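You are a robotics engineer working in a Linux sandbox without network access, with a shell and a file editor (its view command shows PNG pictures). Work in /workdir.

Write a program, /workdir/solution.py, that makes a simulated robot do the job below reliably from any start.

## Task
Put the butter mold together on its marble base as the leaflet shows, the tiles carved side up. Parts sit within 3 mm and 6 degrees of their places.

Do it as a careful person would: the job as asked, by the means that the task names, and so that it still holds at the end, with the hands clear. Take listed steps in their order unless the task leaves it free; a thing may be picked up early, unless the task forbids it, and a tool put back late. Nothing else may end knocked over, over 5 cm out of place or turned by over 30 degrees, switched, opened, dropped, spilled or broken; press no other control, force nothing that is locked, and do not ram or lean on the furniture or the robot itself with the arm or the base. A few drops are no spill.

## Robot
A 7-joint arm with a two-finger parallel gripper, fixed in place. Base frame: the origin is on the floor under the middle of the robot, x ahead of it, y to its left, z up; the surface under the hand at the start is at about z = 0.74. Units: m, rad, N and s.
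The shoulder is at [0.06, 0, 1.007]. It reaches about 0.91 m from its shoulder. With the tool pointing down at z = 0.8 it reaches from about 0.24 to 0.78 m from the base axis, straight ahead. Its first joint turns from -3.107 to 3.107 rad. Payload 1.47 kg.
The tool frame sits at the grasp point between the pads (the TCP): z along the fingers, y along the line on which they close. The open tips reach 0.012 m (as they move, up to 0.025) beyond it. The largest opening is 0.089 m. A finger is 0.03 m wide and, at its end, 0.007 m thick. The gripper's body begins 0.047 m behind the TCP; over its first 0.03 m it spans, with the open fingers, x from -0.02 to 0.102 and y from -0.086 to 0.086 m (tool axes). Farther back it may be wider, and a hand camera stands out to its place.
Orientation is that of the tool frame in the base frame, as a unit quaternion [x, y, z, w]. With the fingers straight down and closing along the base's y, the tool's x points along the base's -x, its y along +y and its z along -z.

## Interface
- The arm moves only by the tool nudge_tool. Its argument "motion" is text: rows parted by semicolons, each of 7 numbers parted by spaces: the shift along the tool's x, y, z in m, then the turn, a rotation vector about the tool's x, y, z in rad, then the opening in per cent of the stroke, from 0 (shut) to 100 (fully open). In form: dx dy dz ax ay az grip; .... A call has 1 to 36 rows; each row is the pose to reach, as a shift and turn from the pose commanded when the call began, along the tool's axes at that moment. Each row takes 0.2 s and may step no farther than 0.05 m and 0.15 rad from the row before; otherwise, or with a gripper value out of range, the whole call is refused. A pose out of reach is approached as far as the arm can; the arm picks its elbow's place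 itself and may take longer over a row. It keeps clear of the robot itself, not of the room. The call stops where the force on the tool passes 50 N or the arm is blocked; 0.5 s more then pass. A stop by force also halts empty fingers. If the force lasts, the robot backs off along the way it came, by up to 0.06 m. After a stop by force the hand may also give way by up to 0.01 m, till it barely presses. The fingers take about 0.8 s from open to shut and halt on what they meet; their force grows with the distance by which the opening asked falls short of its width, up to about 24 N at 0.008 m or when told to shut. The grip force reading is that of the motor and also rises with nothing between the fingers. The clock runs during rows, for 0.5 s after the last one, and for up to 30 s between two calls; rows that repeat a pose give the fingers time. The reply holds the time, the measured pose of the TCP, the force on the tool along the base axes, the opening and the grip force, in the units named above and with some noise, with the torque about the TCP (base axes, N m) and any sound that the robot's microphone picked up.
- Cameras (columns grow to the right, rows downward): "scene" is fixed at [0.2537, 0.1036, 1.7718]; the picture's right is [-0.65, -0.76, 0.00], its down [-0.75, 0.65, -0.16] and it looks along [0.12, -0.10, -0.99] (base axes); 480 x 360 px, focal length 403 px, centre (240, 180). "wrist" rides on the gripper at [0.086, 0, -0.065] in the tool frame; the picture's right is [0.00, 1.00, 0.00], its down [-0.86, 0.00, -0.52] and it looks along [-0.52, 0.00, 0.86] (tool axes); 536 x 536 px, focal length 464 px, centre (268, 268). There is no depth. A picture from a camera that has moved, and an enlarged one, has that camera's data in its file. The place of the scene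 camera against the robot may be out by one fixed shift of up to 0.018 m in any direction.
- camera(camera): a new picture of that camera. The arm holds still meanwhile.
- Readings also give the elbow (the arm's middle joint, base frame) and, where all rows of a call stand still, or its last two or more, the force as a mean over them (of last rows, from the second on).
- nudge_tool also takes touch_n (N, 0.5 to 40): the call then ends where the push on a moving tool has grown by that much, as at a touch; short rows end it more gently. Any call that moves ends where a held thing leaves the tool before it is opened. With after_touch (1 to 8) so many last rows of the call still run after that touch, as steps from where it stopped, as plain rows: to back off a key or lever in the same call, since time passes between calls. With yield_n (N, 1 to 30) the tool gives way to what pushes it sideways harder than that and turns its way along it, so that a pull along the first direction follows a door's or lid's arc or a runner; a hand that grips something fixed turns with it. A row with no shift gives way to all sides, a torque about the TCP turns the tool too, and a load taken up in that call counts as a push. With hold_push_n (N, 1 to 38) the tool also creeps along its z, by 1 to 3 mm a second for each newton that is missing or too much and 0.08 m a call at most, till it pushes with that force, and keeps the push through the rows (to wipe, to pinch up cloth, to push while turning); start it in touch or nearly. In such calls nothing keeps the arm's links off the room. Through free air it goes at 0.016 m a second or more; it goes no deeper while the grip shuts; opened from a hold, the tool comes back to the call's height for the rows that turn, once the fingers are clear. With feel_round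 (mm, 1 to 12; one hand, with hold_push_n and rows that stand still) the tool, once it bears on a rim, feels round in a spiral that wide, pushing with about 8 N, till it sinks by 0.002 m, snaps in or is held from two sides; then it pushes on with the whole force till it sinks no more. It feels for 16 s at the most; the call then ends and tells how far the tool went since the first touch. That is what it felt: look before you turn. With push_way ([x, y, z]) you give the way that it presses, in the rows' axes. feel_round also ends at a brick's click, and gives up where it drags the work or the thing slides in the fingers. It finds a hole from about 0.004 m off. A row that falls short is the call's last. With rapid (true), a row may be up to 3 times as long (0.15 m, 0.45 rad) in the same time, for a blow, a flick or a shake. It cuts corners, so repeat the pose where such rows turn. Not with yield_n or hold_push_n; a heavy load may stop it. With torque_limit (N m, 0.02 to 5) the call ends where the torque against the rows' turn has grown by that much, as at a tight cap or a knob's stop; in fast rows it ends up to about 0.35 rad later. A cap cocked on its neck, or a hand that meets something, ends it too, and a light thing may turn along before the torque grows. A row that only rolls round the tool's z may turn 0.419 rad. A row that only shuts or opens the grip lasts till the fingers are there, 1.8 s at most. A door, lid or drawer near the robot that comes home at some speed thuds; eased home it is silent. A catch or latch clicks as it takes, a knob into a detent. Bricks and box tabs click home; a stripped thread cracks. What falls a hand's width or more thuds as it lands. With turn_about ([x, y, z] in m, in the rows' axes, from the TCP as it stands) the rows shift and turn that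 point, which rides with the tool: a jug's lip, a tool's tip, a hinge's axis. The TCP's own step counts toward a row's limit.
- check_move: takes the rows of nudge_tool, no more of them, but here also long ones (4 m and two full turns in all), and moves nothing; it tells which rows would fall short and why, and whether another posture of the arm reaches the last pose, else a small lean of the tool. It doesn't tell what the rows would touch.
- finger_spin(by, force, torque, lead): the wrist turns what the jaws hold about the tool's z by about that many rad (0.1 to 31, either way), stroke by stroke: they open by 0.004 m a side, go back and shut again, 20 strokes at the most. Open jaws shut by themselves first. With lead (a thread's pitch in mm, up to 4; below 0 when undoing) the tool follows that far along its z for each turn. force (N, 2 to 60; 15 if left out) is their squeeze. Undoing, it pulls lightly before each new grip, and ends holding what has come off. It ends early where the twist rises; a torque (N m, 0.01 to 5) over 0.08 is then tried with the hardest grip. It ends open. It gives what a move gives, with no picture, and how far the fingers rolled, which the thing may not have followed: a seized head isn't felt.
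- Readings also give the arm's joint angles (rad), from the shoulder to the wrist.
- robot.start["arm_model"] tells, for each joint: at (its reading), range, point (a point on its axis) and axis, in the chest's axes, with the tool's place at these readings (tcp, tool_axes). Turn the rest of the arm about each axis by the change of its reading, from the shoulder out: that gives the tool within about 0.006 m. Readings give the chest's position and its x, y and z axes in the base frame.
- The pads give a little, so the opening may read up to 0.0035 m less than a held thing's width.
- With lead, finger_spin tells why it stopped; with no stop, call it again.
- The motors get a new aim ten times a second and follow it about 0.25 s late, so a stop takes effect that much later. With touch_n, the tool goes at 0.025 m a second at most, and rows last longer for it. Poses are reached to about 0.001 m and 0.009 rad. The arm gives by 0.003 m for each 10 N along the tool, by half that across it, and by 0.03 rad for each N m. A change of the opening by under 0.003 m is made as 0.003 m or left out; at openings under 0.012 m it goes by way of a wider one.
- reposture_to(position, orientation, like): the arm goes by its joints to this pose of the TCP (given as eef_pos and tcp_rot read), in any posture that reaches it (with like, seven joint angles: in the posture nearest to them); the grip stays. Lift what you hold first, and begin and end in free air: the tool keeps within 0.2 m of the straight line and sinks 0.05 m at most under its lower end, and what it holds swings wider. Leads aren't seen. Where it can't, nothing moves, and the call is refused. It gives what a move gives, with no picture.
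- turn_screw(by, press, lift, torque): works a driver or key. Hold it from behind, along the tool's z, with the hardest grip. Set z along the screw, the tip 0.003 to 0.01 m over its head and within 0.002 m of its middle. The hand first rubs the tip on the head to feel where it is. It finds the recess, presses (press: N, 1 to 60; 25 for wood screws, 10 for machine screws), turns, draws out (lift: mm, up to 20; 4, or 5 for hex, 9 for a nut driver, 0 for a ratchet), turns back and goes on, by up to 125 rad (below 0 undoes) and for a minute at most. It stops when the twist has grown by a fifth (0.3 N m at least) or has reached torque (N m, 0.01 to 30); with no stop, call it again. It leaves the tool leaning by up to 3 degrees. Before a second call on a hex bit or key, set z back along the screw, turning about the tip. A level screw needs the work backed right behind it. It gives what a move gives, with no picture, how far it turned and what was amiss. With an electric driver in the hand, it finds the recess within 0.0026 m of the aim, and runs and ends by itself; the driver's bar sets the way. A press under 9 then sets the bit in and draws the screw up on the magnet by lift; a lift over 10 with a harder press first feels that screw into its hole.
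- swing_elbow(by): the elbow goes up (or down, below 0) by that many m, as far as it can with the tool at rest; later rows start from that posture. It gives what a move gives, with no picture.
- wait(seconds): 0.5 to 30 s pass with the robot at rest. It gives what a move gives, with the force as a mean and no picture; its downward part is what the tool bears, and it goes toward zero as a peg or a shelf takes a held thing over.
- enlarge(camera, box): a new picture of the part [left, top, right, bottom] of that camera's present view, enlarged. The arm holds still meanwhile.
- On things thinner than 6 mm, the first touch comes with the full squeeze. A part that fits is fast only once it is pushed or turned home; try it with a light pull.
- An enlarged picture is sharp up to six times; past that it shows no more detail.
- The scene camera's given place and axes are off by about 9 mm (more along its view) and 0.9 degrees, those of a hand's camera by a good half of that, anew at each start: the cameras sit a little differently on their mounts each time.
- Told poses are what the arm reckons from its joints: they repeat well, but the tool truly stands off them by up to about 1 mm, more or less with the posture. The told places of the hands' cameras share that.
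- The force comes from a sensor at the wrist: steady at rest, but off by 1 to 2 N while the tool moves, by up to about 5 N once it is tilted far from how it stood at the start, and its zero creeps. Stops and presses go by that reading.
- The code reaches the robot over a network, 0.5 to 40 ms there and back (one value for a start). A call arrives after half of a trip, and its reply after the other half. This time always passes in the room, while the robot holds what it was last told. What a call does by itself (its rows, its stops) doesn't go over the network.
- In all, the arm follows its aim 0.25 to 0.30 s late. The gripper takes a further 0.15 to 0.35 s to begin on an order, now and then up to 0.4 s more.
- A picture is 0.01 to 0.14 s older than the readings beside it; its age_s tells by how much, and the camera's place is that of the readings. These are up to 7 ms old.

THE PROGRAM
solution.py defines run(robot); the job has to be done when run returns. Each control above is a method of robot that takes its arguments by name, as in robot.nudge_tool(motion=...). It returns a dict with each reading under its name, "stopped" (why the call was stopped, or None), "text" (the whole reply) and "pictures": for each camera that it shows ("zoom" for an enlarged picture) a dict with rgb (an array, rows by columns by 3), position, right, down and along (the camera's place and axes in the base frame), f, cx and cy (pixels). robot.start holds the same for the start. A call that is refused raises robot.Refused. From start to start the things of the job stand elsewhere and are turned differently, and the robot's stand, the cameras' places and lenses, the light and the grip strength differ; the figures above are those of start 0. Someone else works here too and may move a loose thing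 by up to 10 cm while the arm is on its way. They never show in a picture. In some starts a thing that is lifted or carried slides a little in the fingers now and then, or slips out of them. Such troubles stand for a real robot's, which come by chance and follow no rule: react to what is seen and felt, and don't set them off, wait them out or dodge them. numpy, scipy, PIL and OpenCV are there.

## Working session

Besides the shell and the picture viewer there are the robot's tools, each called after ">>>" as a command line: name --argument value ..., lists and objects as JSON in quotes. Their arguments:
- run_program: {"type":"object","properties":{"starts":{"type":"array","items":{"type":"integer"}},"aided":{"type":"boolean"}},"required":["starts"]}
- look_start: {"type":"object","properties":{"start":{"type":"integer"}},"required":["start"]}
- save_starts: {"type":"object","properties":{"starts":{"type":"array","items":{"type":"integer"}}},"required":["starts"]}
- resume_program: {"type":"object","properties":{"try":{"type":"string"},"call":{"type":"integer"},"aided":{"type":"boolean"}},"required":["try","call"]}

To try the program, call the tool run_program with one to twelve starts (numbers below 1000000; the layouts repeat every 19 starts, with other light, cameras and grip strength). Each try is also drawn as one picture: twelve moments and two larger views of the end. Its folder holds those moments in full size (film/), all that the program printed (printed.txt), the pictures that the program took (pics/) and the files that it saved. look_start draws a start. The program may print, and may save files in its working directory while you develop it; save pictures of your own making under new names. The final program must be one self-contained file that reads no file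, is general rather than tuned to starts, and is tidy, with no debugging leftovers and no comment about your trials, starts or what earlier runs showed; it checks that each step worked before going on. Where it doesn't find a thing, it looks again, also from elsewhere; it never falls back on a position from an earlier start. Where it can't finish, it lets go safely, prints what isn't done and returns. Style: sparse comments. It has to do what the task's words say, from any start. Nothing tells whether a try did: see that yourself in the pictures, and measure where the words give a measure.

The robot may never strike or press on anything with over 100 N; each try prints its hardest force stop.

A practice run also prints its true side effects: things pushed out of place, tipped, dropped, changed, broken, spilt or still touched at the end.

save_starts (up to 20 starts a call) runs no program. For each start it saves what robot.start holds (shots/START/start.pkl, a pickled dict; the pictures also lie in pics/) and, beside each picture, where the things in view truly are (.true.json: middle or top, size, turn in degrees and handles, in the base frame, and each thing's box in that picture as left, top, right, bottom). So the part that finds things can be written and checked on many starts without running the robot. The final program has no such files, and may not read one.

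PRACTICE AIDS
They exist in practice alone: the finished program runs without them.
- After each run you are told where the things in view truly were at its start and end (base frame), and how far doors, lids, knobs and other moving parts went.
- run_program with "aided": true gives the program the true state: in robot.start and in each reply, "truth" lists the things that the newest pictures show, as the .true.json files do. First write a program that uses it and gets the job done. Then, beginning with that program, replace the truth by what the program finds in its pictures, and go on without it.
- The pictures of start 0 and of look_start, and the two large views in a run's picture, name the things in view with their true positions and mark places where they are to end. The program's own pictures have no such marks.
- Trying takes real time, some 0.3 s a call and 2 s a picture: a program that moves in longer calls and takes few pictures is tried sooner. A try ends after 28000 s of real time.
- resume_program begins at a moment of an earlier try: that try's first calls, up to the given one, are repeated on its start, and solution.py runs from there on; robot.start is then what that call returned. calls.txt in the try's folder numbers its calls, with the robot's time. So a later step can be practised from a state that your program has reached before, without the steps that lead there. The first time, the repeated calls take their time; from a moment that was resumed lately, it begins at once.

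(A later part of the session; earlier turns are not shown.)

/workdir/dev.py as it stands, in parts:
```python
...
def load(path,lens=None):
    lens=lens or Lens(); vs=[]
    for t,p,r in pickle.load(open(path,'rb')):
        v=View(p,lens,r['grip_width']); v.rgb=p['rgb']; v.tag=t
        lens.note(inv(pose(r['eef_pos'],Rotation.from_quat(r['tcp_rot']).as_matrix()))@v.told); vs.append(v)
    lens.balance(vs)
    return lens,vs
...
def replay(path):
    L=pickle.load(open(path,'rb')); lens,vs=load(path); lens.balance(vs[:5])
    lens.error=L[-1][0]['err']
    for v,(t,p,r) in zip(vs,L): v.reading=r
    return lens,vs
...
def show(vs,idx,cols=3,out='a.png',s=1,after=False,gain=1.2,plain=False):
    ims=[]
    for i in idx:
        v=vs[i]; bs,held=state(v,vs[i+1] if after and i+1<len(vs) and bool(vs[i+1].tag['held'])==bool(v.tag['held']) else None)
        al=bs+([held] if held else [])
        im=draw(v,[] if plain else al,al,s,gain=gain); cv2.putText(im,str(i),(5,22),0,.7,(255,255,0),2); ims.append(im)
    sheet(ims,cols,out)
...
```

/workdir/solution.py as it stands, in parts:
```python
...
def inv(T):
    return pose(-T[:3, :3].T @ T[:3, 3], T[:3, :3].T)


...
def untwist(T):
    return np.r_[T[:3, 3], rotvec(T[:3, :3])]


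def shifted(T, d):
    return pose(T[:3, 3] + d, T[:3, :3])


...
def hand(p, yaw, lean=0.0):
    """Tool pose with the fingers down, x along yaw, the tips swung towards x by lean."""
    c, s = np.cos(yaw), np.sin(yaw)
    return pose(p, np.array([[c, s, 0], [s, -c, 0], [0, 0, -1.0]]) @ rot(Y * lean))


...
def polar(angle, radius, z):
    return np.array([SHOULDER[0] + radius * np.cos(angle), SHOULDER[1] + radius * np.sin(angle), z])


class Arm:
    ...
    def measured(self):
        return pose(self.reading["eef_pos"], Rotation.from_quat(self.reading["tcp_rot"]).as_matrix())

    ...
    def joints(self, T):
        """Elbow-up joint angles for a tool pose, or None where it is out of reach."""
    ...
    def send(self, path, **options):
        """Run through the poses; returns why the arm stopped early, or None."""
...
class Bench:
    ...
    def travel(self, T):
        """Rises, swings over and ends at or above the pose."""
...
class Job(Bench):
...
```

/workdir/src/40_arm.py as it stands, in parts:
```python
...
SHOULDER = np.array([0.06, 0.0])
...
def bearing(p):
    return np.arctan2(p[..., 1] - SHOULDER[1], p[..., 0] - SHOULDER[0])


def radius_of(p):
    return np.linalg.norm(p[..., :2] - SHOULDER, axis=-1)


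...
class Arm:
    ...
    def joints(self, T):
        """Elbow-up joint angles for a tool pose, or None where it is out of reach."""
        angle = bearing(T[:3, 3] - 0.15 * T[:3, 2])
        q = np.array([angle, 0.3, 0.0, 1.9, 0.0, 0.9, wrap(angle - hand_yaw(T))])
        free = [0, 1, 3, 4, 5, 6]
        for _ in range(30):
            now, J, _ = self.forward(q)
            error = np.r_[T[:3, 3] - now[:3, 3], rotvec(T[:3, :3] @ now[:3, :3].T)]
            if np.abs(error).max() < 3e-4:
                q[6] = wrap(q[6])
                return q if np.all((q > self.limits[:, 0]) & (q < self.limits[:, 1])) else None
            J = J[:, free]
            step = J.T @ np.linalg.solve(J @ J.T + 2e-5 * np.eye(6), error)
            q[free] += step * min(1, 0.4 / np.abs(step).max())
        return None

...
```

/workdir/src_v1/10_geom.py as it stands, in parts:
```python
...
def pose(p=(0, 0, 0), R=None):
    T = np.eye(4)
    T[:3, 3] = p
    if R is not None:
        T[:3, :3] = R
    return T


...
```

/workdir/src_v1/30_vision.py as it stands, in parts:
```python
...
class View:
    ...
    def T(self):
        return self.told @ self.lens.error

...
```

View /workdir/v/a.png

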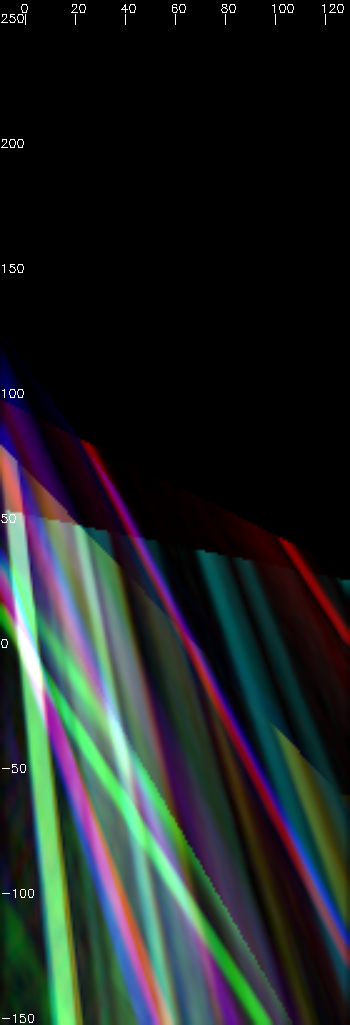

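```bash
cd /workdir; sed -n '/\[71\]/,/\[94\]/p' runs/015_start21/notes.txt | sed 's/  */ /g' | cut -c1-130; python3 - <<'E'
exec(open('dev.py').read())
for r in sorted(glob.glob('runs/01[45]*/log.pkl')):
    L=pickle.load(open(r,'rb')); q=np.array([l[2]['joint angles'] for l in L]); i=q[:,3].argmax(); k=np.abs(q[:,2]).argmax()
    f=np.array([l[2]['force'] for l in L]); m=np.linalg.norm(f[:,:2],axis=1).argmax()
    print(r[5:16],'max q4',i,q[i,:4],'max q3',k,q[k,:4],'maxF',m,f[m])
lens,vs=replay('runs/015_start29/log.pkl')
print([(i,round(vs[i].reading['joint angles'][2],1)) for i in range(26,60,2)])
show(vs,[80,81,82,84],4,'a.png',after=False)
lens,vs=replay('runs/015_start21/log.pkl')
show(vs,[74,76,77,82],4,'b.png',plain=True)
a,b=Image.open('v/a.png'),Image.open('v/b.png'); c=Image.new('RGB',(2144,1072)); c.paste(a,(0,0)); c.paste(b,(0,536)); c.resize((1608,804)).save('v/a.png')
E
```

```text
[71] seated 1.0 67 free [-0.1 -0.5 1.9 5.2 27.2 6.7] 1.0
[71] divider [556.3 270.1 768.8] seat 0 cost 0.0 lean -0 t 330.8
[72] seen [ 1. -0.2 0. 2.7 0.3 -18.6] 0.64
[73] pinch 5.0 [ 0.3 -0.3 -0.1 -0.4 0.6 -1.2] 0.98 43
[74] hold 0.35 96 wide [ 3.3 0.9 7.6 -4.2 -0.8 1.7] 0.8 96
[74] steer [ 2.2 -1.9 -27.7] [-0.3 0.2 -0.1]
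[75] hold 0.46 83 wide [ 2.7 -0.2 10.4 2.8 11.2 -1.5] 0.68 96
[75] steer [ 1.6 -3. 0.1] [-0.6 -0.4 -0. ]
[76] hold 0.66 96 wide [ -0.8 0.3 -0.8 -0.1 110.5 -3.2] 0.81 121
[76] steer [ 3.2 -4.3 -1.5] [-5. -4.3 -0.2]
[76] down 50.7 [ 0.3 -0.5 -0.2]
[76] felt [-0.3 -1.5 -2.5] [-1.3 3. 6.9] 
[76] down 48.0 [-0.2 -0.4 -0.4]
[76] felt [ 1.3 2.7 -2.1] [-2.7 -0.1 8.1] 
[76] down 46.0 [-0.1 0. -0.4]
[77] hold 0.46 125 wide [-10.2 -0.5 -8.5 3.2 114.5 -1.3] 0.4 78
[77] steer [ 0.7 2.1 -35.9] [ 0. -0.2 -0.1]
[78] hold 0.69 124 wide [ 1.7 -0. -1.8 0.1 -2.1 4.8] 0.72 124
[78] steer [-1.2 0.4 0.4] [ 0. -0.1 -0.1]
[79] hold 0.47 124 wide [ 6. 0.5 -7. -3.7 -1.9 5.3] 0.65 124
[79] steer [ 3.4 -4.7 -6.1] [-0.1 0.1 -0. ]
[80] hold 0.64 124 wide [ 2.1 0.3 -5.4 -2.2 -58.4 -0.1] 0.71 119
[80] mold [ 0.3 0.2 -0.2 -1.9 0.1 -0. ] 0.61 1061
[80] steer [ 0.9 -1.6 -2.5] [-0.4 0.3 -0. ]
[81] mold [-0.3 -0.2 -0.3 -2.2 -0. 0.2] 0.63 1065
[81] down 55.2 [-0.2 0.3 0.8]
[81] felt [ 0.3 1.7 -3.1] [-2. -0.8 9.1] 
[81] down 52.2 [0.2 0.1 0. ]
[81] felt [ 0.6 -1.8 -0.8] [0. 2.7 5.2] 
[81] down 51.6 [-0.3 0. 0.7]
[82] hold 0.24 125 wide [ -9.2 -0.9 -3.7 5. -289.7 0.3] 0.83 77
[82] steer [-13. 18. -38.5] [13.3 10.4 -0.5]
[83] steer [-0.3 2. -2.9] [1.4 0.5 0.2]
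[84] hold 0.61 77 wide [ 1.3 0.1 -1.3 1.4 0.8 -0.7] 0.67 78
[84] steer [-0.8 -0.1 -3.4] [ 0.1 0.4 -0. ]
[85] hold 0.55 77 wide [ 2.3 0.2 -2.5 0.9 1.1 -0.3] 0.67 79
[85] steer [ 0.3 -1.4 -6.1] [ 0.2 0.2 -0. ]
[86] down 58.1 [-0.4 -0.5 0.2]
[86] felt [-5.4 -0.9 -6.3] [4.1 1. 6.1] 
[86] down 51.1 [-0.2 -0.7 -0.7]
[86] felt [-0.9 2. -6.1] [1.4 1. 7.3] 
[86] down 44.3 [ 0.8 0.6 -0.1]
[87] hold 0.17 86 wide [-11.1 -0.1 -12.8 0.4 141.1 -0. ] 0.57 56
[87] set down True [-0.5 -1.6 21.4]
[87] divider [165.6 563.4 784.9] seat 0 cost 0.0 lean 1 t 498.1
[88] seen [-16.6 0.6 -9.5 23.8 49. -9.2] 0.83
[88] divider [173.4 550.2 775.2] seat 0 cost 0.0 lean -2 t 502.1
[89] seen [-0.2 -0.3 -0.1 1.2 -1.1 -5.5] 0.85
[90] pinch 5.3 [-0.1 -1. -0.1 -4.1 0.1 -0.9] 0.47 100
[91] steer [ -0.3 1.2 -35.5] [ 0.4 -0.2 0.3]
[92] hold 0.54 79 wide [-3.8 -0.9 11.2 8.7 11.5 0.1] 0.95 81
[92] steer [-1.5 3.5 3.2] [ 0.3 -1.1 0.4]
[93] steer [0.2 0.2 0.2] [ 0.5 -0.2 -0.1]
[93] down 47.1 [ 0.3 0.2 -0.3]
[93] felt [ -0.1 0.7 -46.9] [-0.1 -0.2 -0.1] it sank and bears again, or is held from two sides; 
[93] down 0.2 [-0.1 -0.1 -0.2]
[94] seated 0.93 45 free [ 0.1 -0. -0.1 0.5 13. 4.6] 1.0
014_start1/ max q4 0 [-0.1  -1.17  0.23  2.84] max q3 73 [-1.36 -0.34  2.33  1.99] maxF 68 [-0.8  1.2 -0.5]
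014_start6/ max q4 4 [ 0.85 -1.18 -0.26  2.83] max q3 9 [ 1.43 -1.2  -1.14  2.25] maxF 62 [-0.4  0.4  0.3]
015_start19 max q4 77 [ 0.23 -0.48 -0.09  3.01] max q3 9 [ 1.64 -1.02 -1.24  2.15] maxF 2 [-0.4 -0.5 -0.1]
015_start21 max q4 0 [ 0.27 -1.15 -0.06  2.85] max q3 14 [ 2.07  0.61 -0.98  1.33] maxF 107 [-10.1  11.6   1.8]
015_start23 max q4 27 [-0.32 -0.33  0.98  2.88] max q3 17 [-1.71 -1.43  1.62  2.06] maxF 72 [1.  1.3 0.9]
015_start29 max q4 33 [ 3.06  0.84 -2.25  2.96] max q3 17 [ 2.77 -0.9  -2.45  1.52] maxF 1 [ 1.3 -1.7  0.2]
015_start31 max q4 0 [-0.12 -1.17  0.21  2.84] max q3 41 [0.72 0.5  0.87 1.86] maxF 87 [0.4 0.7 0. ]
015_start34 max q4 4 [ 0.08 -1.15  0.11  2.85] max q3 29 [0.44 0.7  0.78 2.15] maxF 29 [ 0.6 -0.2 -0.4]
015_start36 max q4 4 [ 0.13 -1.15  0.08  2.85] max q3 30 [ 1.9   0.72 -0.87  1.57] maxF 53 [-0.8 -0.3 -0.4]
015_start37 max q4 0 [-0.11 -1.17  0.24  2.83] max q3 45 [-0.54  0.6   1.66  2.28] maxF 14 [-0.1 -0.9  1.4]
[(26, -1.8), (28, -2.4), (30, -2.3), (32, -2.3), (34, -2.2), (36, -2.2), (38, -2.0), (40, -2.0), (42, -0.8), (44, -1.1), (46, -1.1), (48, -0.5), (50, -0.2), (52, -0.2), (54, -0.5), (56, -0.3), (58, -0.3)]
```

View /workdir/v/a.png

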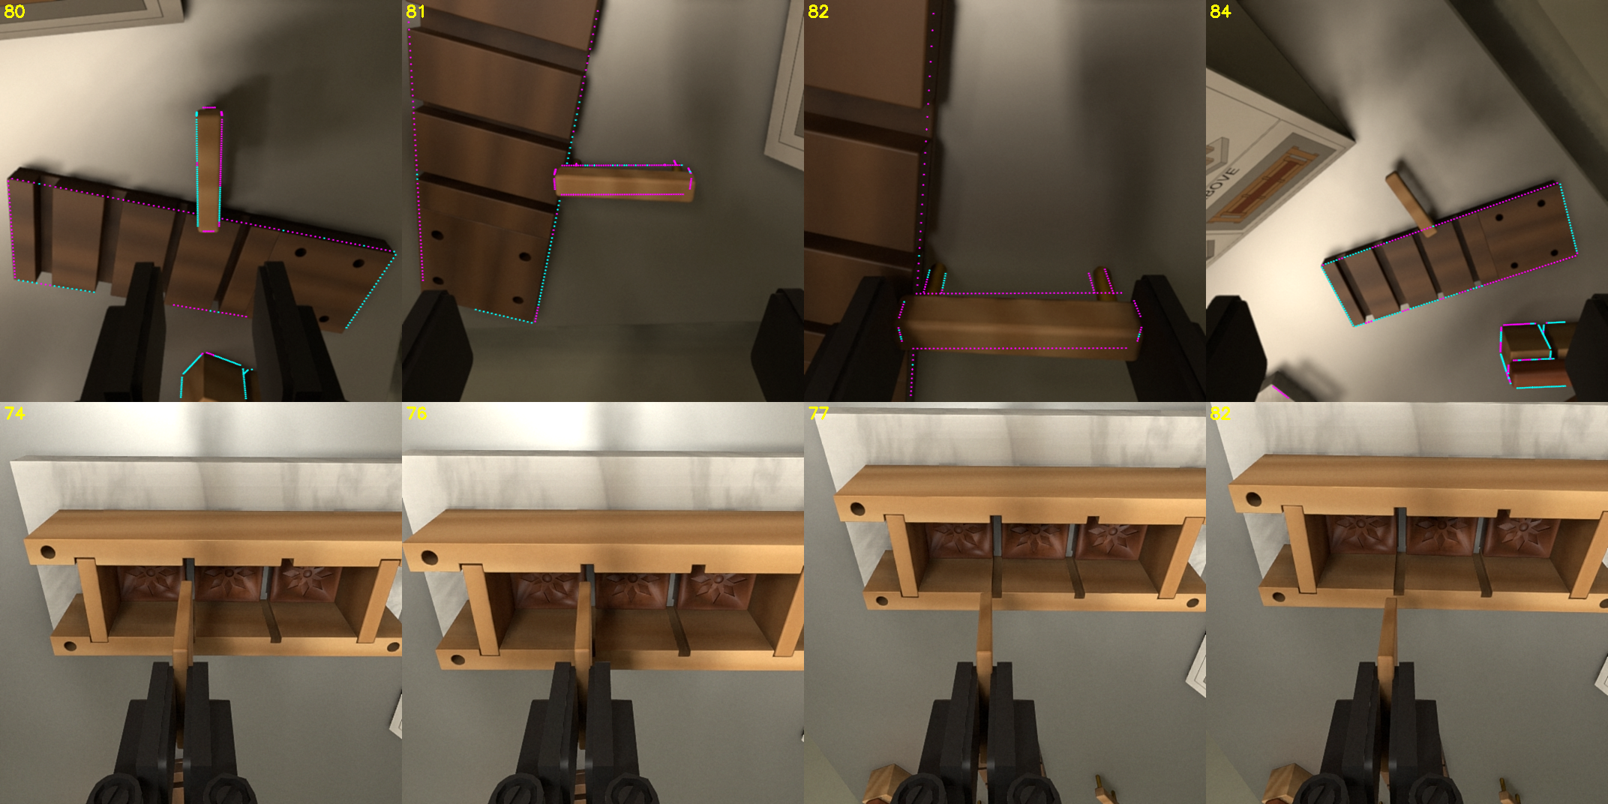

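```bash
cd /workdir; python3 - <<'E'
exec(open('dev.py').read())
st=pickle.load(open('shots/10/start.pkl','rb')); print(np.array(st['arm_model']['range']).T)
for r,idx in (('015_start29',list(range(4,30))),('014_start1',range(64,76))):
    L=pickle.load(open('runs/%s/log.pkl'%r,'rb'))
    for i in idx:
        rd=L[i][2]; T=pose(rd['eef_pos'],Rotation.from_quat(rd['tcp_rot']).as_matrix()); w=T[:3,3]-.27*T[:3,2]
        e=np.array(rd['elbow']); a=bearing(w); side=(e[:2]-SHOULDER)@[-np.sin(a),np.cos(a)]; fw=(e[:2]-SHOULDER)@[np.cos(a),np.sin(a)]
        print(i,np.array(rd['joint angles']),'bear %.2f r %.2f elbow fw %.2f side %.2f z %.2f'%(a,radius_of(T[:3,3]),fw,side,e[2]))
E
```

```text
[[-3.05 -2.02 -3.05 -0.05 -3.05 -1.66 -3.05]
 [ 3.05  2.06  3.05  3.16  3.05  3.11  3.05]]
4 [-0.41 -1.41 -0.53  2.76 -1.11  1.1   0.8 ] bear -1.32 r 0.34 elbow fw -0.15 side -0.24 z 1.10
5 [-0.32 -1.24 -0.53  2.59 -0.76  1.41  0.7 ] bear -1.28 r 0.30 elbow fw -0.13 side -0.23 z 1.15
6 [ 0.01 -1.14 -0.46  2.6  -0.63  1.29  0.57] bear -0.77 r 0.30 elbow fw -0.16 side -0.19 z 1.17
7 [ 0.34 -1.07 -0.37  2.62 -0.48  1.19  0.44] bear -0.24 r 0.30 elbow fw -0.18 side -0.14 z 1.19
8 [ 0.65 -1.01 -0.25  2.63 -0.32  1.13  0.29] bear 0.28 r 0.30 elbow fw -0.20 side -0.09 z 1.21
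9 [-0.11 -0.32  0.01  2.36 -0.18  1.21  2.21] bear -0.08 r 0.35 elbow fw -0.04 side 0.00 z 1.30
10 [ 0.06 -0.3   0.33  2.15 -0.69  1.61  1.98] bear 0.47 r 0.36 elbow fw -0.03 side 0.03 z 1.30
11 [ 0.27 -0.41 -0.36  2.48 -0.33  0.92  0.84] bear -0.10 r 0.39 elbow fw -0.06 side -0.04 z 1.29
12 [ 0.31 -1.17 -0.31  2.73 -0.57  0.87  0.43] bear -0.15 r 0.33 elbow fw -0.22 side -0.13 z 1.17
13 [ 0.82 -0.62 -0.87  2.46 -0.46  0.96 -0.22] bear -0.18 r 0.39 elbow fw -0.04 side -0.14 z 1.27
14 [ 1.01 -1.27 -1.06  2.19 -0.28  1.35 -1.08] bear -0.74 r 0.36 elbow fw 0.10 side -0.26 z 1.12
15 [ 1.32 -1.03 -1.12  2.3  -0.69  1.48 -1.41] bear -0.19 r 0.35 elbow fw 0.03 side -0.24 z 1.18
16 [ 2.74 -0.78 -2.37  1.46 -0.56  1.13  1.32] bear 0.15 r 0.62 elbow fw 0.22 side -0.09 z 1.19
17 [ 2.77 -0.9  -2.45  1.52 -0.65  0.96  1.37] bear 0.15 r 0.62 elbow fw 0.24 side -0.10 z 1.16
18 [ 1.95  0.29 -2.06  2.56  0.37  0.75 -0.35] bear -0.12 r 0.37 elbow fw 0.01 side 0.07 z 1.29
19 [ 1.69 -0.04 -1.82  2.62 -0.08  0.52 -0.01] bear -0.12 r 0.37 elbow fw 0.05 side -0.01 z 1.30
20 [ 1.68 -0.03 -1.82  2.62 -0.06  0.52 -0.02] bear -0.12 r 0.37 elbow fw 0.05 side -0.01 z 1.30
21 [ 1.93  0.39 -2.06  2.54  0.46  0.85 -0.42] bear -0.12 r 0.37 elbow fw 0.00 side 0.10 z 1.29
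22 [ 1.66 -0.25 -2.12  2.21 -0.29  0.82 -0.71] bear -0.49 r 0.47 elbow fw 0.09 side -0.06 z 1.28
23 [ 1.83 -0.48 -2.34  2.24 -0.59  0.65 -0.51] bear -0.49 r 0.46 elbow fw 0.14 side -0.10 z 1.25
24 [ 1.75  0.28 -1.99  2.53  0.38  0.76 -2.06] bear -0.25 r 0.38 elbow fw 0.02 side 0.07 z 1.30
25 [ 1.54 -0.11 -1.81  2.59 -0.2   0.53 -1.61] bear -0.24 r 0.37 elbow fw 0.06 side -0.03 z 1.30
26 [ 1.54 -0.09 -1.81  2.6  -0.2   0.53 -1.6 ] bear -0.23 r 0.37 elbow fw 0.06 side -0.03 z 1.30
27 [ 1.77  0.39 -2.03  2.52  0.46  0.86 -2.12] bear -0.25 r 0.37 elbow fw 0.00 side 0.10 z 1.29
28 [ 3.04  0.88 -2.36  2.9   0.68  1.06 -0.83] bear 0.62 r 0.25 elbow fw -0.13 side 0.16 z 1.22
29 [ 3.06  0.84 -2.27  2.95  0.77  0.98 -0.81] bear 0.65 r 0.24 elbow fw -0.12 side 0.16 z 1.23
64 [-1.19 -0.47  1.96  2.1   0.56  0.93 -0.17] bear 0.86 r 0.49 elbow fw 0.11 side 0.11 z 1.26
65 [-1.18 -0.47  1.96  2.1   0.56  0.93 -0.17] bear 0.86 r 0.49 elbow fw 0.11 side 0.11 z 1.26
66 [-1.04 -0.39  1.79  2.04  0.44  1.05 -0.09] bear 0.86 r 0.49 elbow fw 0.09 side 0.10 z 1.27
67 [-1.91 -0.36  2.    2.03  0.39  0.99 -1.49] bear 0.18 r 0.50 elbow fw 0.10 side 0.09 z 1.27
68 [-1.85 -0.19  1.95  1.91  0.4   1.11 -1.33] bear 0.15 r 0.52 elbow fw 0.08 side 0.05 z 1.29
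69 [-1.65 -0.36  1.7   1.94  0.45  0.98 -0.31] bear 0.18 r 0.54 elbow fw 0.08 side 0.09 z 1.28
70 [-1.26 -0.94  1.36  2.1   0.57  1.04  0.8 ] bear 0.50 r 0.49 elbow fw 0.09 side 0.22 z 1.19
71 [-1.8  -0.3   2.01  2.08  0.34  0.96 -1.36] bear 0.28 r 0.49 elbow fw 0.09 side 0.07 z 1.28
72 [-1.35 -0.28  2.32  1.94  0.24  1.02 -1.34] bear 1.03 r 0.52 elbow fw 0.11 side 0.05 z 1.28
73 [-1.36 -0.34  2.33  1.99  0.3   0.94 -1.39] bear 1.03 r 0.51 elbow fw 0.12 side 0.06 z 1.27
74 [-1.36 -0.34  2.33  1.98  0.3   0.94 -1.38] bear 1.03 r 0.51 elbow fw 0.12 side 0.06 z 1.27
75 [-1.33 -0.27  2.29  1.94  0.23  1.03 -1.34] bear 1.03 r 0.51 elbow fw 0.11 side 0.05 z 1.28
```

```bash
cd /workdir; cat src/[1-9]*.py > solution.py; cat >> solution.py <<'E'

def run(robot):
    np.set_printoptions(precision=2, suppress=True, linewidth=200)
    j = Job(robot); arm = j.arm
    f = open("notes.txt", "w")
    def st(tag, T=None):
        r = arm.reading
        print(tag, "t", r["time"], np.array(r["joint angles"]), "elbow", np.array(r["elbow"]), "off", untwist(inv(T if T is not None else arm.aim) @ arm.measured()) * 1000, (r["stopped"] or "")[:80], file=f, flush=True)
    def rep(T):
        q = arm.joints(T)
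        try:
            arm.reading = robot.reposture_to(position=[float(v) for v in T[:3, 3]], orientation=[float(v) for v in Rotation.from_matrix(T[:3, :3]).as_quat()], like=[float(v) for v in q])
            arm.aim = T
        except robot.Refused as e:
            print("refused", e, file=f)
        st("repost %s" % q)
    def swing():
        try:
            arm.reading = robot.swing_elbow(by=0.3)
        except robot.Refused as e:
            print("refused", e, file=f)
        st("swing")
    st("start")
    for r, a, yaw, lean in ((0.34, -0.3, -0.3, 0.85), (0.36, 0, 2.1, 0.2), (0.36, 0, -2.1, 0.2), (0.6, 0.2, 0.2, 0)):
        rep(hand(polar(a, r, 0.98), yaw, lean))
    print(arm.reading["text"], file=f)
    arm.send([arm.aim]); st("still")
    for mode in (swing, lambda: rep(arm.aim)):
        for r, a, yaw, lean in ((0.36, 0, 2.1, 0.2), (0.33, 0, -2.1, 0.5), (0.6, 0.2, 1.5, 0), (0.37, -0.1, -2, 0), (0.5, 0.4, 2.4, 0)):
            j.travel(hand(polar(a, r, 0.93), yaw, lean)); st("travel")
            mode()
            arm.send([arm.aim]); st("  still")
    for r in (0.26, 0.237, 0.22, 0.2):
        T = hand(polar(0.7, r, 0.86), 0.9, 0)
        j.travel(T); st("near %.2f %s" % (r, arm.joints(T)), T)
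        rows = " ".join("%.5f" % v for v in untwist(inv(arm.aim) @ shifted(T, -0.095 * Z))) + " 50"
        print(robot.check_move(motion=rows)["text"][:300], file=f)
E
```

```text
(no output)
```

>>> run_program --starts '[6]'

```text
start 6: the program crashed; ended at 0 s after 0 calls; force stops 0; side effects: none; picture: runs/016_start6/film.png
truly, at the start (base frame, m): marble mold base middle [0.432, -0.059, 0.758], turned -64.0 degrees; carved tile middle [0.625, 0.048, 0.748], turned 8.0 degrees; carved tile middle [0.537, 0.275, 0.748], turned 70.0 degrees; carved tile middle [0.559, 0.192, 0.748], turned -89.0 degrees; grooved side middle [0.41, 0.145, 0.764], turned -176.0 degrees; grooved side middle [0.375, 0.29, 0.764], turned 93.0 degrees; end board middle [0.538, -0.272, 0.769], turned -92.0 degrees; end board middle [0.537, -0.312, 0.769], turned -92.0 degrees; thin divider middle [0.535, -0.352, 0.769], turned -92.0 degrees; thin divider middle [0.534, -0.392, 0.769], turned -92.0 degrees; pinned clamp middle [0.348, -0.291, 0.755], turned 164.0 degrees; pinned clamp middle [0.59, -0.146, 0.755], turned 75.0 degrees; triple presser middle [0.36, -0.424, 0.769], turned 163.0 degrees
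truly, at the end (base frame, m): marble mold base middle [0.432, -0.059, 0.758], turned -64.0 degrees; carved tile middle [0.625, 0.048, 0.748], turned 8.0 degrees; carved tile middle [0.537, 0.275, 0.748], turned 70.0 degrees; carved tile middle [0.559, 0.192, 0.748], turned -89.0 degrees; grooved side middle [0.41, 0.145, 0.764], turned -176.0 degrees; grooved side middle [0.375, 0.29, 0.764], turned 93.0 degrees; end board middle [0.538, -0.272, 0.769], turned -92.0 degrees; end board middle [0.537, -0.312, 0.769], turned -92.0 degrees; thin divider middle [0.535, -0.352, 0.769], turned -92.0 degrees; thin divider middle [0.534, -0.392, 0.769], turned -92.0 degrees; pinned clamp middle [0.348, -0.291, 0.755], turned 164.0 degrees; pinned clamp middle [0.59, -0.146, 0.755], turned 75.0 degrees; triple presser middle [0.36, -0.424, 0.769], turned 163.0 degrees
Traceback (most recent call last):
  File "solution.py", line 1617, in run
    rep(hand(polar(a, r, 0.98), yaw, lean))
    ~~~^^^^^^^^^^^^^^^^^^^^^^^^^^^^^^^^^^^^
  File "solution.py", line 1604, in rep
    arm.reading = robot.reposture_to(position=[float(v) for v in T[:3, 3]], orientation=[float(v) for v in Rotation.from_matrix(T[:3, :3]).as_quat()], like=[float(v) for v in q])
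                                                                                                                                                                               ^
TypeError: 'NoneType' object is not iterable
```

```bash
cd /workdir; sed 's/  */ /g' runs/016_start6/notes.txt | cut -c1-230
```

```text
start t 0.0 [-1.18 -0.19 -0.02 1.94 -0. 1.4 1.94] elbow [0.06 0. 1.3 ] off [0. 0. 0. 0. 0. 0.] 
```

```bash
cd /workdir && ls && cat mk.sh && wc -l src/*.py hooks.py dev.py sm.py && cat src/10_geom.py src/20_parts.py
```

```text
dev.py
dev_bundle.py
dev_find.py
dev_last.sh
dev_lay.py
dev_meas.py
dev_montage.py
dev_plan.py
dev_tile.py
hooks.py
mk.sh
pics
runs
shots
sm.py
solution.py
src
src_v1
start0
v
cd /workdir; cat src/[1-9]*.py > solution.py; [ "$1" = final ] || cat hooks.py >> solution.py; python3 -c "import ast;ast.parse(open('solution.py').read())"
  164 src/10_geom.py
  158 src/20_parts.py
  226 src/30_vision.py
  202 src/35_find.py
  143 src/40_arm.py
  193 src/45_plan.py
  269 src/50_bench.py
  237 src/60_job.py
   38 src/expbase.py
   37 hooks.py
   73 dev.py
   35 sm.py
 1775 total
"""Assembles the butter mold: model-based vision with the wrist camera, guarded insertions."""
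from functools import lru_cache
from itertools import permutations, product

import cv2
import numpy as np
from scipy.optimize import least_squares
from scipy.spatial.transform import Rotation

MM = 0.001
X, Y, Z = np.eye(3)


# ---------------------------------------------------------------- geometry

def wrap(a):
    return (a + np.pi) % (2 * np.pi) - np.pi


def rot(v):
    return cv2.Rodrigues(np.asarray(v, float))[0]


def rotvec(R):
    return Rotation.from_matrix(R).as_rotvec()


def nearest_rotation(M):
    U, _, V = np.linalg.svd(M)
    return U @ V


def pose(p=(0, 0, 0), R=None):
    T = np.eye(4)
    T[:3, 3] = p
    if R is not None:
        T[:3, :3] = R
    return T


def upright(x, y, z, yaw=0.0):
    return pose((x, y, z), rot(Z * yaw))


def inv(T):
    return pose(-T[:3, :3].T @ T[:3, 3], T[:3, :3].T)


def apply(T, points):
    return np.asarray(points) @ T[:3, :3].T + T[:3, 3]


def twist(v):
    return pose(v[:3], rot(v[3:6]))


def untwist(T):
    return np.r_[T[:3, 3], rotvec(T[:3, :3])]


def shifted(T, d):
    return pose(T[:3, 3] + d, T[:3, :3])


def unit(v):
    return v / np.maximum(np.linalg.norm(v, axis=-1, keepdims=True), 1e-12)


def heading(T):
    return np.arctan2(T[1, 0], T[0, 0])


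def box_corners(boxes):
    return boxes[:, np.array([[i, j, k] for i in (0, 1) for j in (0, 1) for k in (0, 1)]), np.arange(3)]


class Shape:
    """A rigid body, given in mm, as solid boxes and as points along the edges that show in a picture."""

    def __init__(self, step=1.7):
        self.step, self._rows, self._boxes, self._cores = step, [], [], []

    def edge(self, a, b, n1, n2, radius=0.0, kind=0, margin=0.8):
        a, b = np.array(a, float), np.array(b, float)
        length = np.linalg.norm(b - a)
        along = (b - a) / length
        count = max(1, int(length / self.step + 0.371))
        for s in margin + (length - 2 * margin) * (np.arange(count) + 0.5) / count:
            self._rows.append(np.r_[(a + s * along) * MM, along, n1, n2, radius * MM, kind])

    def solid(self, lo, hi, rounding=0.0):
        self._boxes.append(np.array([lo, hi], float) * MM)
        self._cores.append(np.array([np.add(lo, rounding), np.subtract(hi, rounding)]) * MM)

    def box(self, lo, hi, radius=0.0):
        self.solid(lo, hi, 0.3 * radius)
        ends = np.array([np.array(lo) + radius, np.array(hi) - radius], float)
        for k in range(3):
            i, j = (k + 1) % 3, (k + 2) % 3
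            for si in (0, 1):
                for sj in (0, 1):
                    a, b = ends.copy()
                    a[i] = b[i] = ends[si, i]
                    a[j] = b[j] = ends[sj, j]
                    self.edge(a, b, np.eye(3)[i] * (2 * si - 1), np.eye(3)[j] * (2 * sj - 1), radius, int(radius > 0))

    def prism(self, outline, z0, z1):
        """Edges of an upright prism whose outline runs anticlockwise."""
        pts = np.c_[outline, np.zeros(len(outline))]
        normals = [np.cross(unit(b - a), Z) for a, b in zip(pts, np.roll(pts, -1, 0))]
        for i, (a, b) in enumerate(zip(pts, np.roll(pts, -1, 0))):
            self.edge(a + z1 * Z, b + z1 * Z, normals[i], Z)
            self.edge(a + z0 * Z, b + z0 * Z, normals[i], -Z)
            if np.cross(normals[i - 1], normals[i])[2] > 0:
                self.edge(a + z0 * Z, a + z1 * Z, normals[i - 1], normals[i])

    def rim(self, outline, z, normal=Z):
        pts = np.c_[outline, np.full(len(outline), z)]
        for a, b in zip(pts, np.roll(pts, -1, 0)):
            self.edge(a, b, normal, normal)

    def hole(self, x, y, z, radius, normal=Z):
        for a in np.arange(16) * np.pi / 8:
            c, s = np.cos(a), np.sin(a)
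            self._rows.append(np.r_[np.array([x + radius * c, y + radius * s, z]) * MM, -s, c, 0, normal, normal, 0, 0])

    def pin(self, x, y, z0, z1, radius):
        self.solid((x - 0.7 * radius, y - 0.7 * radius, z0), (x + 0.7 * radius, y + 0.7 * radius, z1))
        for side in (1, -1):
            self.edge((x, y, z0), (x, y, z1), X, X, side * radius, 2)

    def done(self):
        rows = np.array(self._rows).reshape(-1, 14)
        self.points, self.along, self.n1, self.n2 = (rows[:, i:i + 3] for i in (0, 3, 6, 9))
        self.radius, self.kind = rows[:, 12], rows[:, 13]
        self.boxes, self.cores = np.array(self._boxes), np.array(self._cores)
        self.lo, self.hi = self.boxes[:, 0].min(0), self.boxes[:, 1].max(0)
        return self

    def contour(self, eye):
        """Edge points and their directions as seen from a point in the body's own frame."""
        ray = unit(eye - self.points)
        f1, f2 = (ray * self.n1).sum(1), (ray * self.n2).sum(1)
        out = unit(np.cross(self.along, ray))
        out *= np.where((self.kind == 1) & ((out * (self.n1 + self.n2)).sum(1) < 0), -1, 1)[:, None]
        crease = (self.kind == 1) & (np.minimum(f1, f2) > 0.15) & (self.radius < 1.1 * MM)
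        out[crease] = unit(self.n1 + self.n2)[crease]
        keep = np.select([self.kind == 0, self.kind == 1], [np.maximum(f1, f2) > 0.05, crease | (f1 * f2 < 0)], True)
        keep &= np.abs((ray * self.along).sum(1)) < 0.97
        return (self.points + out * self.radius[:, None])[keep], self.along[keep]

    def hides(self, eye, points, grow=0.0):
        """Which of the points lie behind this body, all in the body's own frame."""
        d = points - eye
        d = np.where(np.abs(d) < 1e-9, 1e-9, d)[:, None]
        boxes = self.boxes if grow > 0 else self.cores
        t0, t1 = (boxes[:, 0] - grow - eye) / d, (boxes[:, 1] + grow - eye) / d
        near, far = np.minimum(t0, t1).max(2), np.maximum(t0, t1).min(2)
        return ((near < far) & (far > 0) & (near < 1 - 4 * max(grow, 0) / np.linalg.norm(d, axis=2))).any(1)


def rectangle(x, y, hx, hy):
    return [(x - hx, y - hy), (x + hx, y - hy), (x + hx, y + hy), (x - hx, y + hy)]


# ---------------------------------------------------------------- the kit (mm; origin under the middle)

SLAB_TOP, RECESS_DEPTH, PITCH, PIN_X, PIN_Y, END_X, WALL = 22.0, 3.0, 47.0, 89.0, 27.5, 72.5, 48.0


def base_shape():
    s = Shape(2.5)
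    s.solid((-120, -60, 0), (120, 60, SLAB_TOP - RECESS_DEPTH))
    s.rim(rectangle(0, 0, 120, 60), SLAB_TOP)
    for i in (-1, 0, 1):
        s.rim(rectangle(i * PITCH, 0, 21, 21), SLAB_TOP)
    for i in (-1, 1):
        s.solid((-120, min(21 * i, 60 * i), 0), (120, max(21 * i, 60 * i), SLAB_TOP))
        s.solid((min(68 * i, 120 * i), -60, 0), (max(68 * i, 120 * i), 60, SLAB_TOP))
        for j in (-1, 1):
            s.pin(i * PIN_X, j * PIN_Y, SLAB_TOP, SLAB_TOP + 11, 2.75)
            s.solid((i * PIN_X - 1.5, j * PIN_Y - 1.5, SLAB_TOP), (i * PIN_X + 1.5, j * PIN_Y + 1.5, SLAB_TOP + 14))
    return s.done()


def side_shape():
    """The grooves face -y."""
    s = Shape()
    grooves = [(-END_X, 4.95), (-PITCH / 2, 2.9), (PITCH / 2, 2.9), (END_X, 4.95)]
    outline = [(-99, -6.5)]
    for x, half in grooves:
        outline += [(x - half, -6.5), (x - half, -2.7), (x + half, -2.7), (x + half, -6.5)]
    s.prism(outline + [(99, -6.5), (99, 6.5), (-99, 6.5)], 0, WALL)
    s.solid((-99, -2.7, 0), (99, 6.5, WALL))
    cuts = [-99] + [x + k * half for x, half in grooves for k in (-1, 1)] + [99]
    for x0, x1 in zip(cuts[::2], cuts[1::2]):
        s.solid((x0, -6.5, 0), (x1, 6.5, WALL))
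    for i in (-1, 1):
        s.hole(i * PIN_X, 0, WALL, 3.15)
        s.hole(i * PIN_X, 0, 0, 3.15, -Z)
    return s.done()


def block_shape(x, y, z, radius, step=1.2):
    s = Shape(step)
    s.box((-x / 2, -y / 2, 0), (x / 2, y / 2, z), radius)
    return s.done()


def clamp_shape():
    s = Shape(1.2)
    s.box((-34, -6, 18), (34, 6, 30), 1.9)
    for i in (-1, 1):
        s.pin(i * PIN_Y, 0, 2, 18, 2.8)
        s.solid((i * PIN_Y - 1.5, -1.5, 0), (i * PIN_Y + 1.5, 1.5, 2))
    return s.done()


def presser_shape():
    s = Shape()
    for i in (-1, 0, 1):
        s.box((i * PITCH - 20.3, -20.3, 0), (i * PITCH + 20.3, 20.3, 40), 1.5)
    s.box((-70, -11, 40), (70, 11, 58), 4.0)
    return s.done()


def holder_shape():
    s = Shape(3.0)
    s.solid((-120, -40, 0), (120, 40, 16))
    s.rim(rectangle(0, 0, 120, 40), 16)
    return s.done()


SHAPES = {
    "base": base_shape(),
    "holder": holder_shape(),
    "tile": block_shape(40.8, 40.8, 16, 1.0),
    "side": side_shape(),
    "end": block_shape(48.6, 9, 48, 0.8),
    "divider": block_shape(48.6, 5, 48, 0.6),
    "clamp": clamp_shape(),
    "presser": presser_shape(),
}


def spun(kind, axis, angle=np.pi):
    middle = Z * SHAPES[kind].hi[2] / 2
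    return pose(middle) @ pose(R=rot(axis * angle)) @ pose(-middle)


SYMMETRIES = {
    "tile": [spun("tile", Z, k * np.pi / 2) for k in range(4)],
    "side": [np.eye(4), spun("side", Y)],
    "end": [np.eye(4)] + [spun("end", axis) for axis in (X, Y, Z)],
    "divider": [np.eye(4)] + [spun("divider", axis) for axis in (X, Y, Z)],
    "clamp": [np.eye(4), spun("clamp", Z)],
    "presser": [np.eye(4), spun("presser", Z)],
}

# The leaflet's steps: each kind's seats (x, y, z over the slab, turn) and how far a part slides in.
STEPS = {
    "tile": ([(i * PITCH, 0, -RECESS_DEPTH, 0) for i in (-1, 0, 1)], RECESS_DEPTH),
    "side": ([(0, PIN_Y, 0, 0), (0, -PIN_Y, 0, np.pi)], 14.0),
    "end": ([(i * END_X, 0, 0, np.pi / 2) for i in (-1, 1)], WALL),
    "divider": ([(i * PITCH / 2, 0, 0, np.pi / 2) for i in (-1, 1)], WALL),
    "clamp": ([(i * PIN_X, 0, WALL - 18, np.pi / 2) for i in (-1, 1)], 18.0),
    "presser": ([(0, 0, 16 - RECESS_DEPTH, 0)], WALL - 16 + RECESS_DEPTH),
}


def seat_on_base(kind, index):
    x, y, z, turn = STEPS[kind][0][index]
    return upright(x * MM, y * MM, (z + SLAB_TOP) * MM, turn)


# Ways in which a part can lie: the body axis that points up, and the size and middle of what is then on top.
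UP = {"+z": np.eye(3), "-z": rot(X * np.pi), "+y": rot(X * np.pi / 2), "-y": rot(-X * np.pi / 2),
      "+x": rot(-Y * np.pi / 2), "-x": rot(Y * np.pi / 2)}
LIES = {"tile": ("+z", "+y"), "side": ("+z", "+y", "-y"), "end": ("+z", "+y", "+x"), "divider": ("+z", "+y", "+x"),
        "clamp": ("+z", "+y", "-z"), "presser": ("+z", "+y", "-z")}


def lying(kind, up):
    """The pose of a part that lies on the level z = 0 with its top face over the origin; that face's size and height."""
    boxes = SHAPES[kind].boxes
    corners = box_corners(boxes) @ UP[up].T
    bulky = corners[np.prod(boxes[:, 1] - boxes[:, 0], axis=1) > 1e-6]
    top = bulky[bulky[..., 2].max(1) > bulky[..., 2].max() - MM].reshape(-1, 3)
    floor, lo, hi = corners[..., 2].min(), top.min(0), top.max(0)
    return pose((-(lo[0] + hi[0]) / 2, -(lo[1] + hi[1]) / 2, -floor), UP[up]), (hi - lo)[:2], hi[2] - floor


def tip_reach(opening):
    return np.interp(opening / MM, [0, 13, 30.7, 40.8, 48.8, 57.9, 70.7, 88.8],
                     [24.5, 25.5, 25.3, 24.4, 23.2, 21.7, 18.6, 12.5]) * MM


def hand_shape(opening):
    """The gripper in the tool frame; its first six boxes are the fingers."""
    s, half, tip = Shape(), opening / MM / 2, tip_reach(opening) / MM
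    for x, thick, z0, z1 in ((15, 7.5, tip - 17, tip), (16, 14, tip - 38, tip - 17), (16, 24, tip - 58, tip - 38)):
        s.solid((-x, half, z0), (x, half + thick, z1))
        s.solid((-x, -half - thick, z0), (x, -half, z1))
    span = np.interp(half, [10, 27.5, 44.5], [60, 74, 86])
    s.solid((-12, -span, -90), (12, span, tip - 58))
    s.solid((-26, -50, -85), (26, 50, -47))
    s.solid((-54, -54, -170), (46, 54, -85))
    s.solid((70, -18, -110), (114, 18, -62))
    return s.done()


class Body:
    def __init__(self, kind, T, shape=None):
        self.kind, self.shape, self.T, self.seat = kind, shape or SHAPES[kind], T, None

    @property
    def centre(self):
        return apply(self.T, (self.shape.lo + self.shape.hi) / 2)

    @property
    def corners(self):
        return apply(self.T, box_corners(self.shape.boxes))
```

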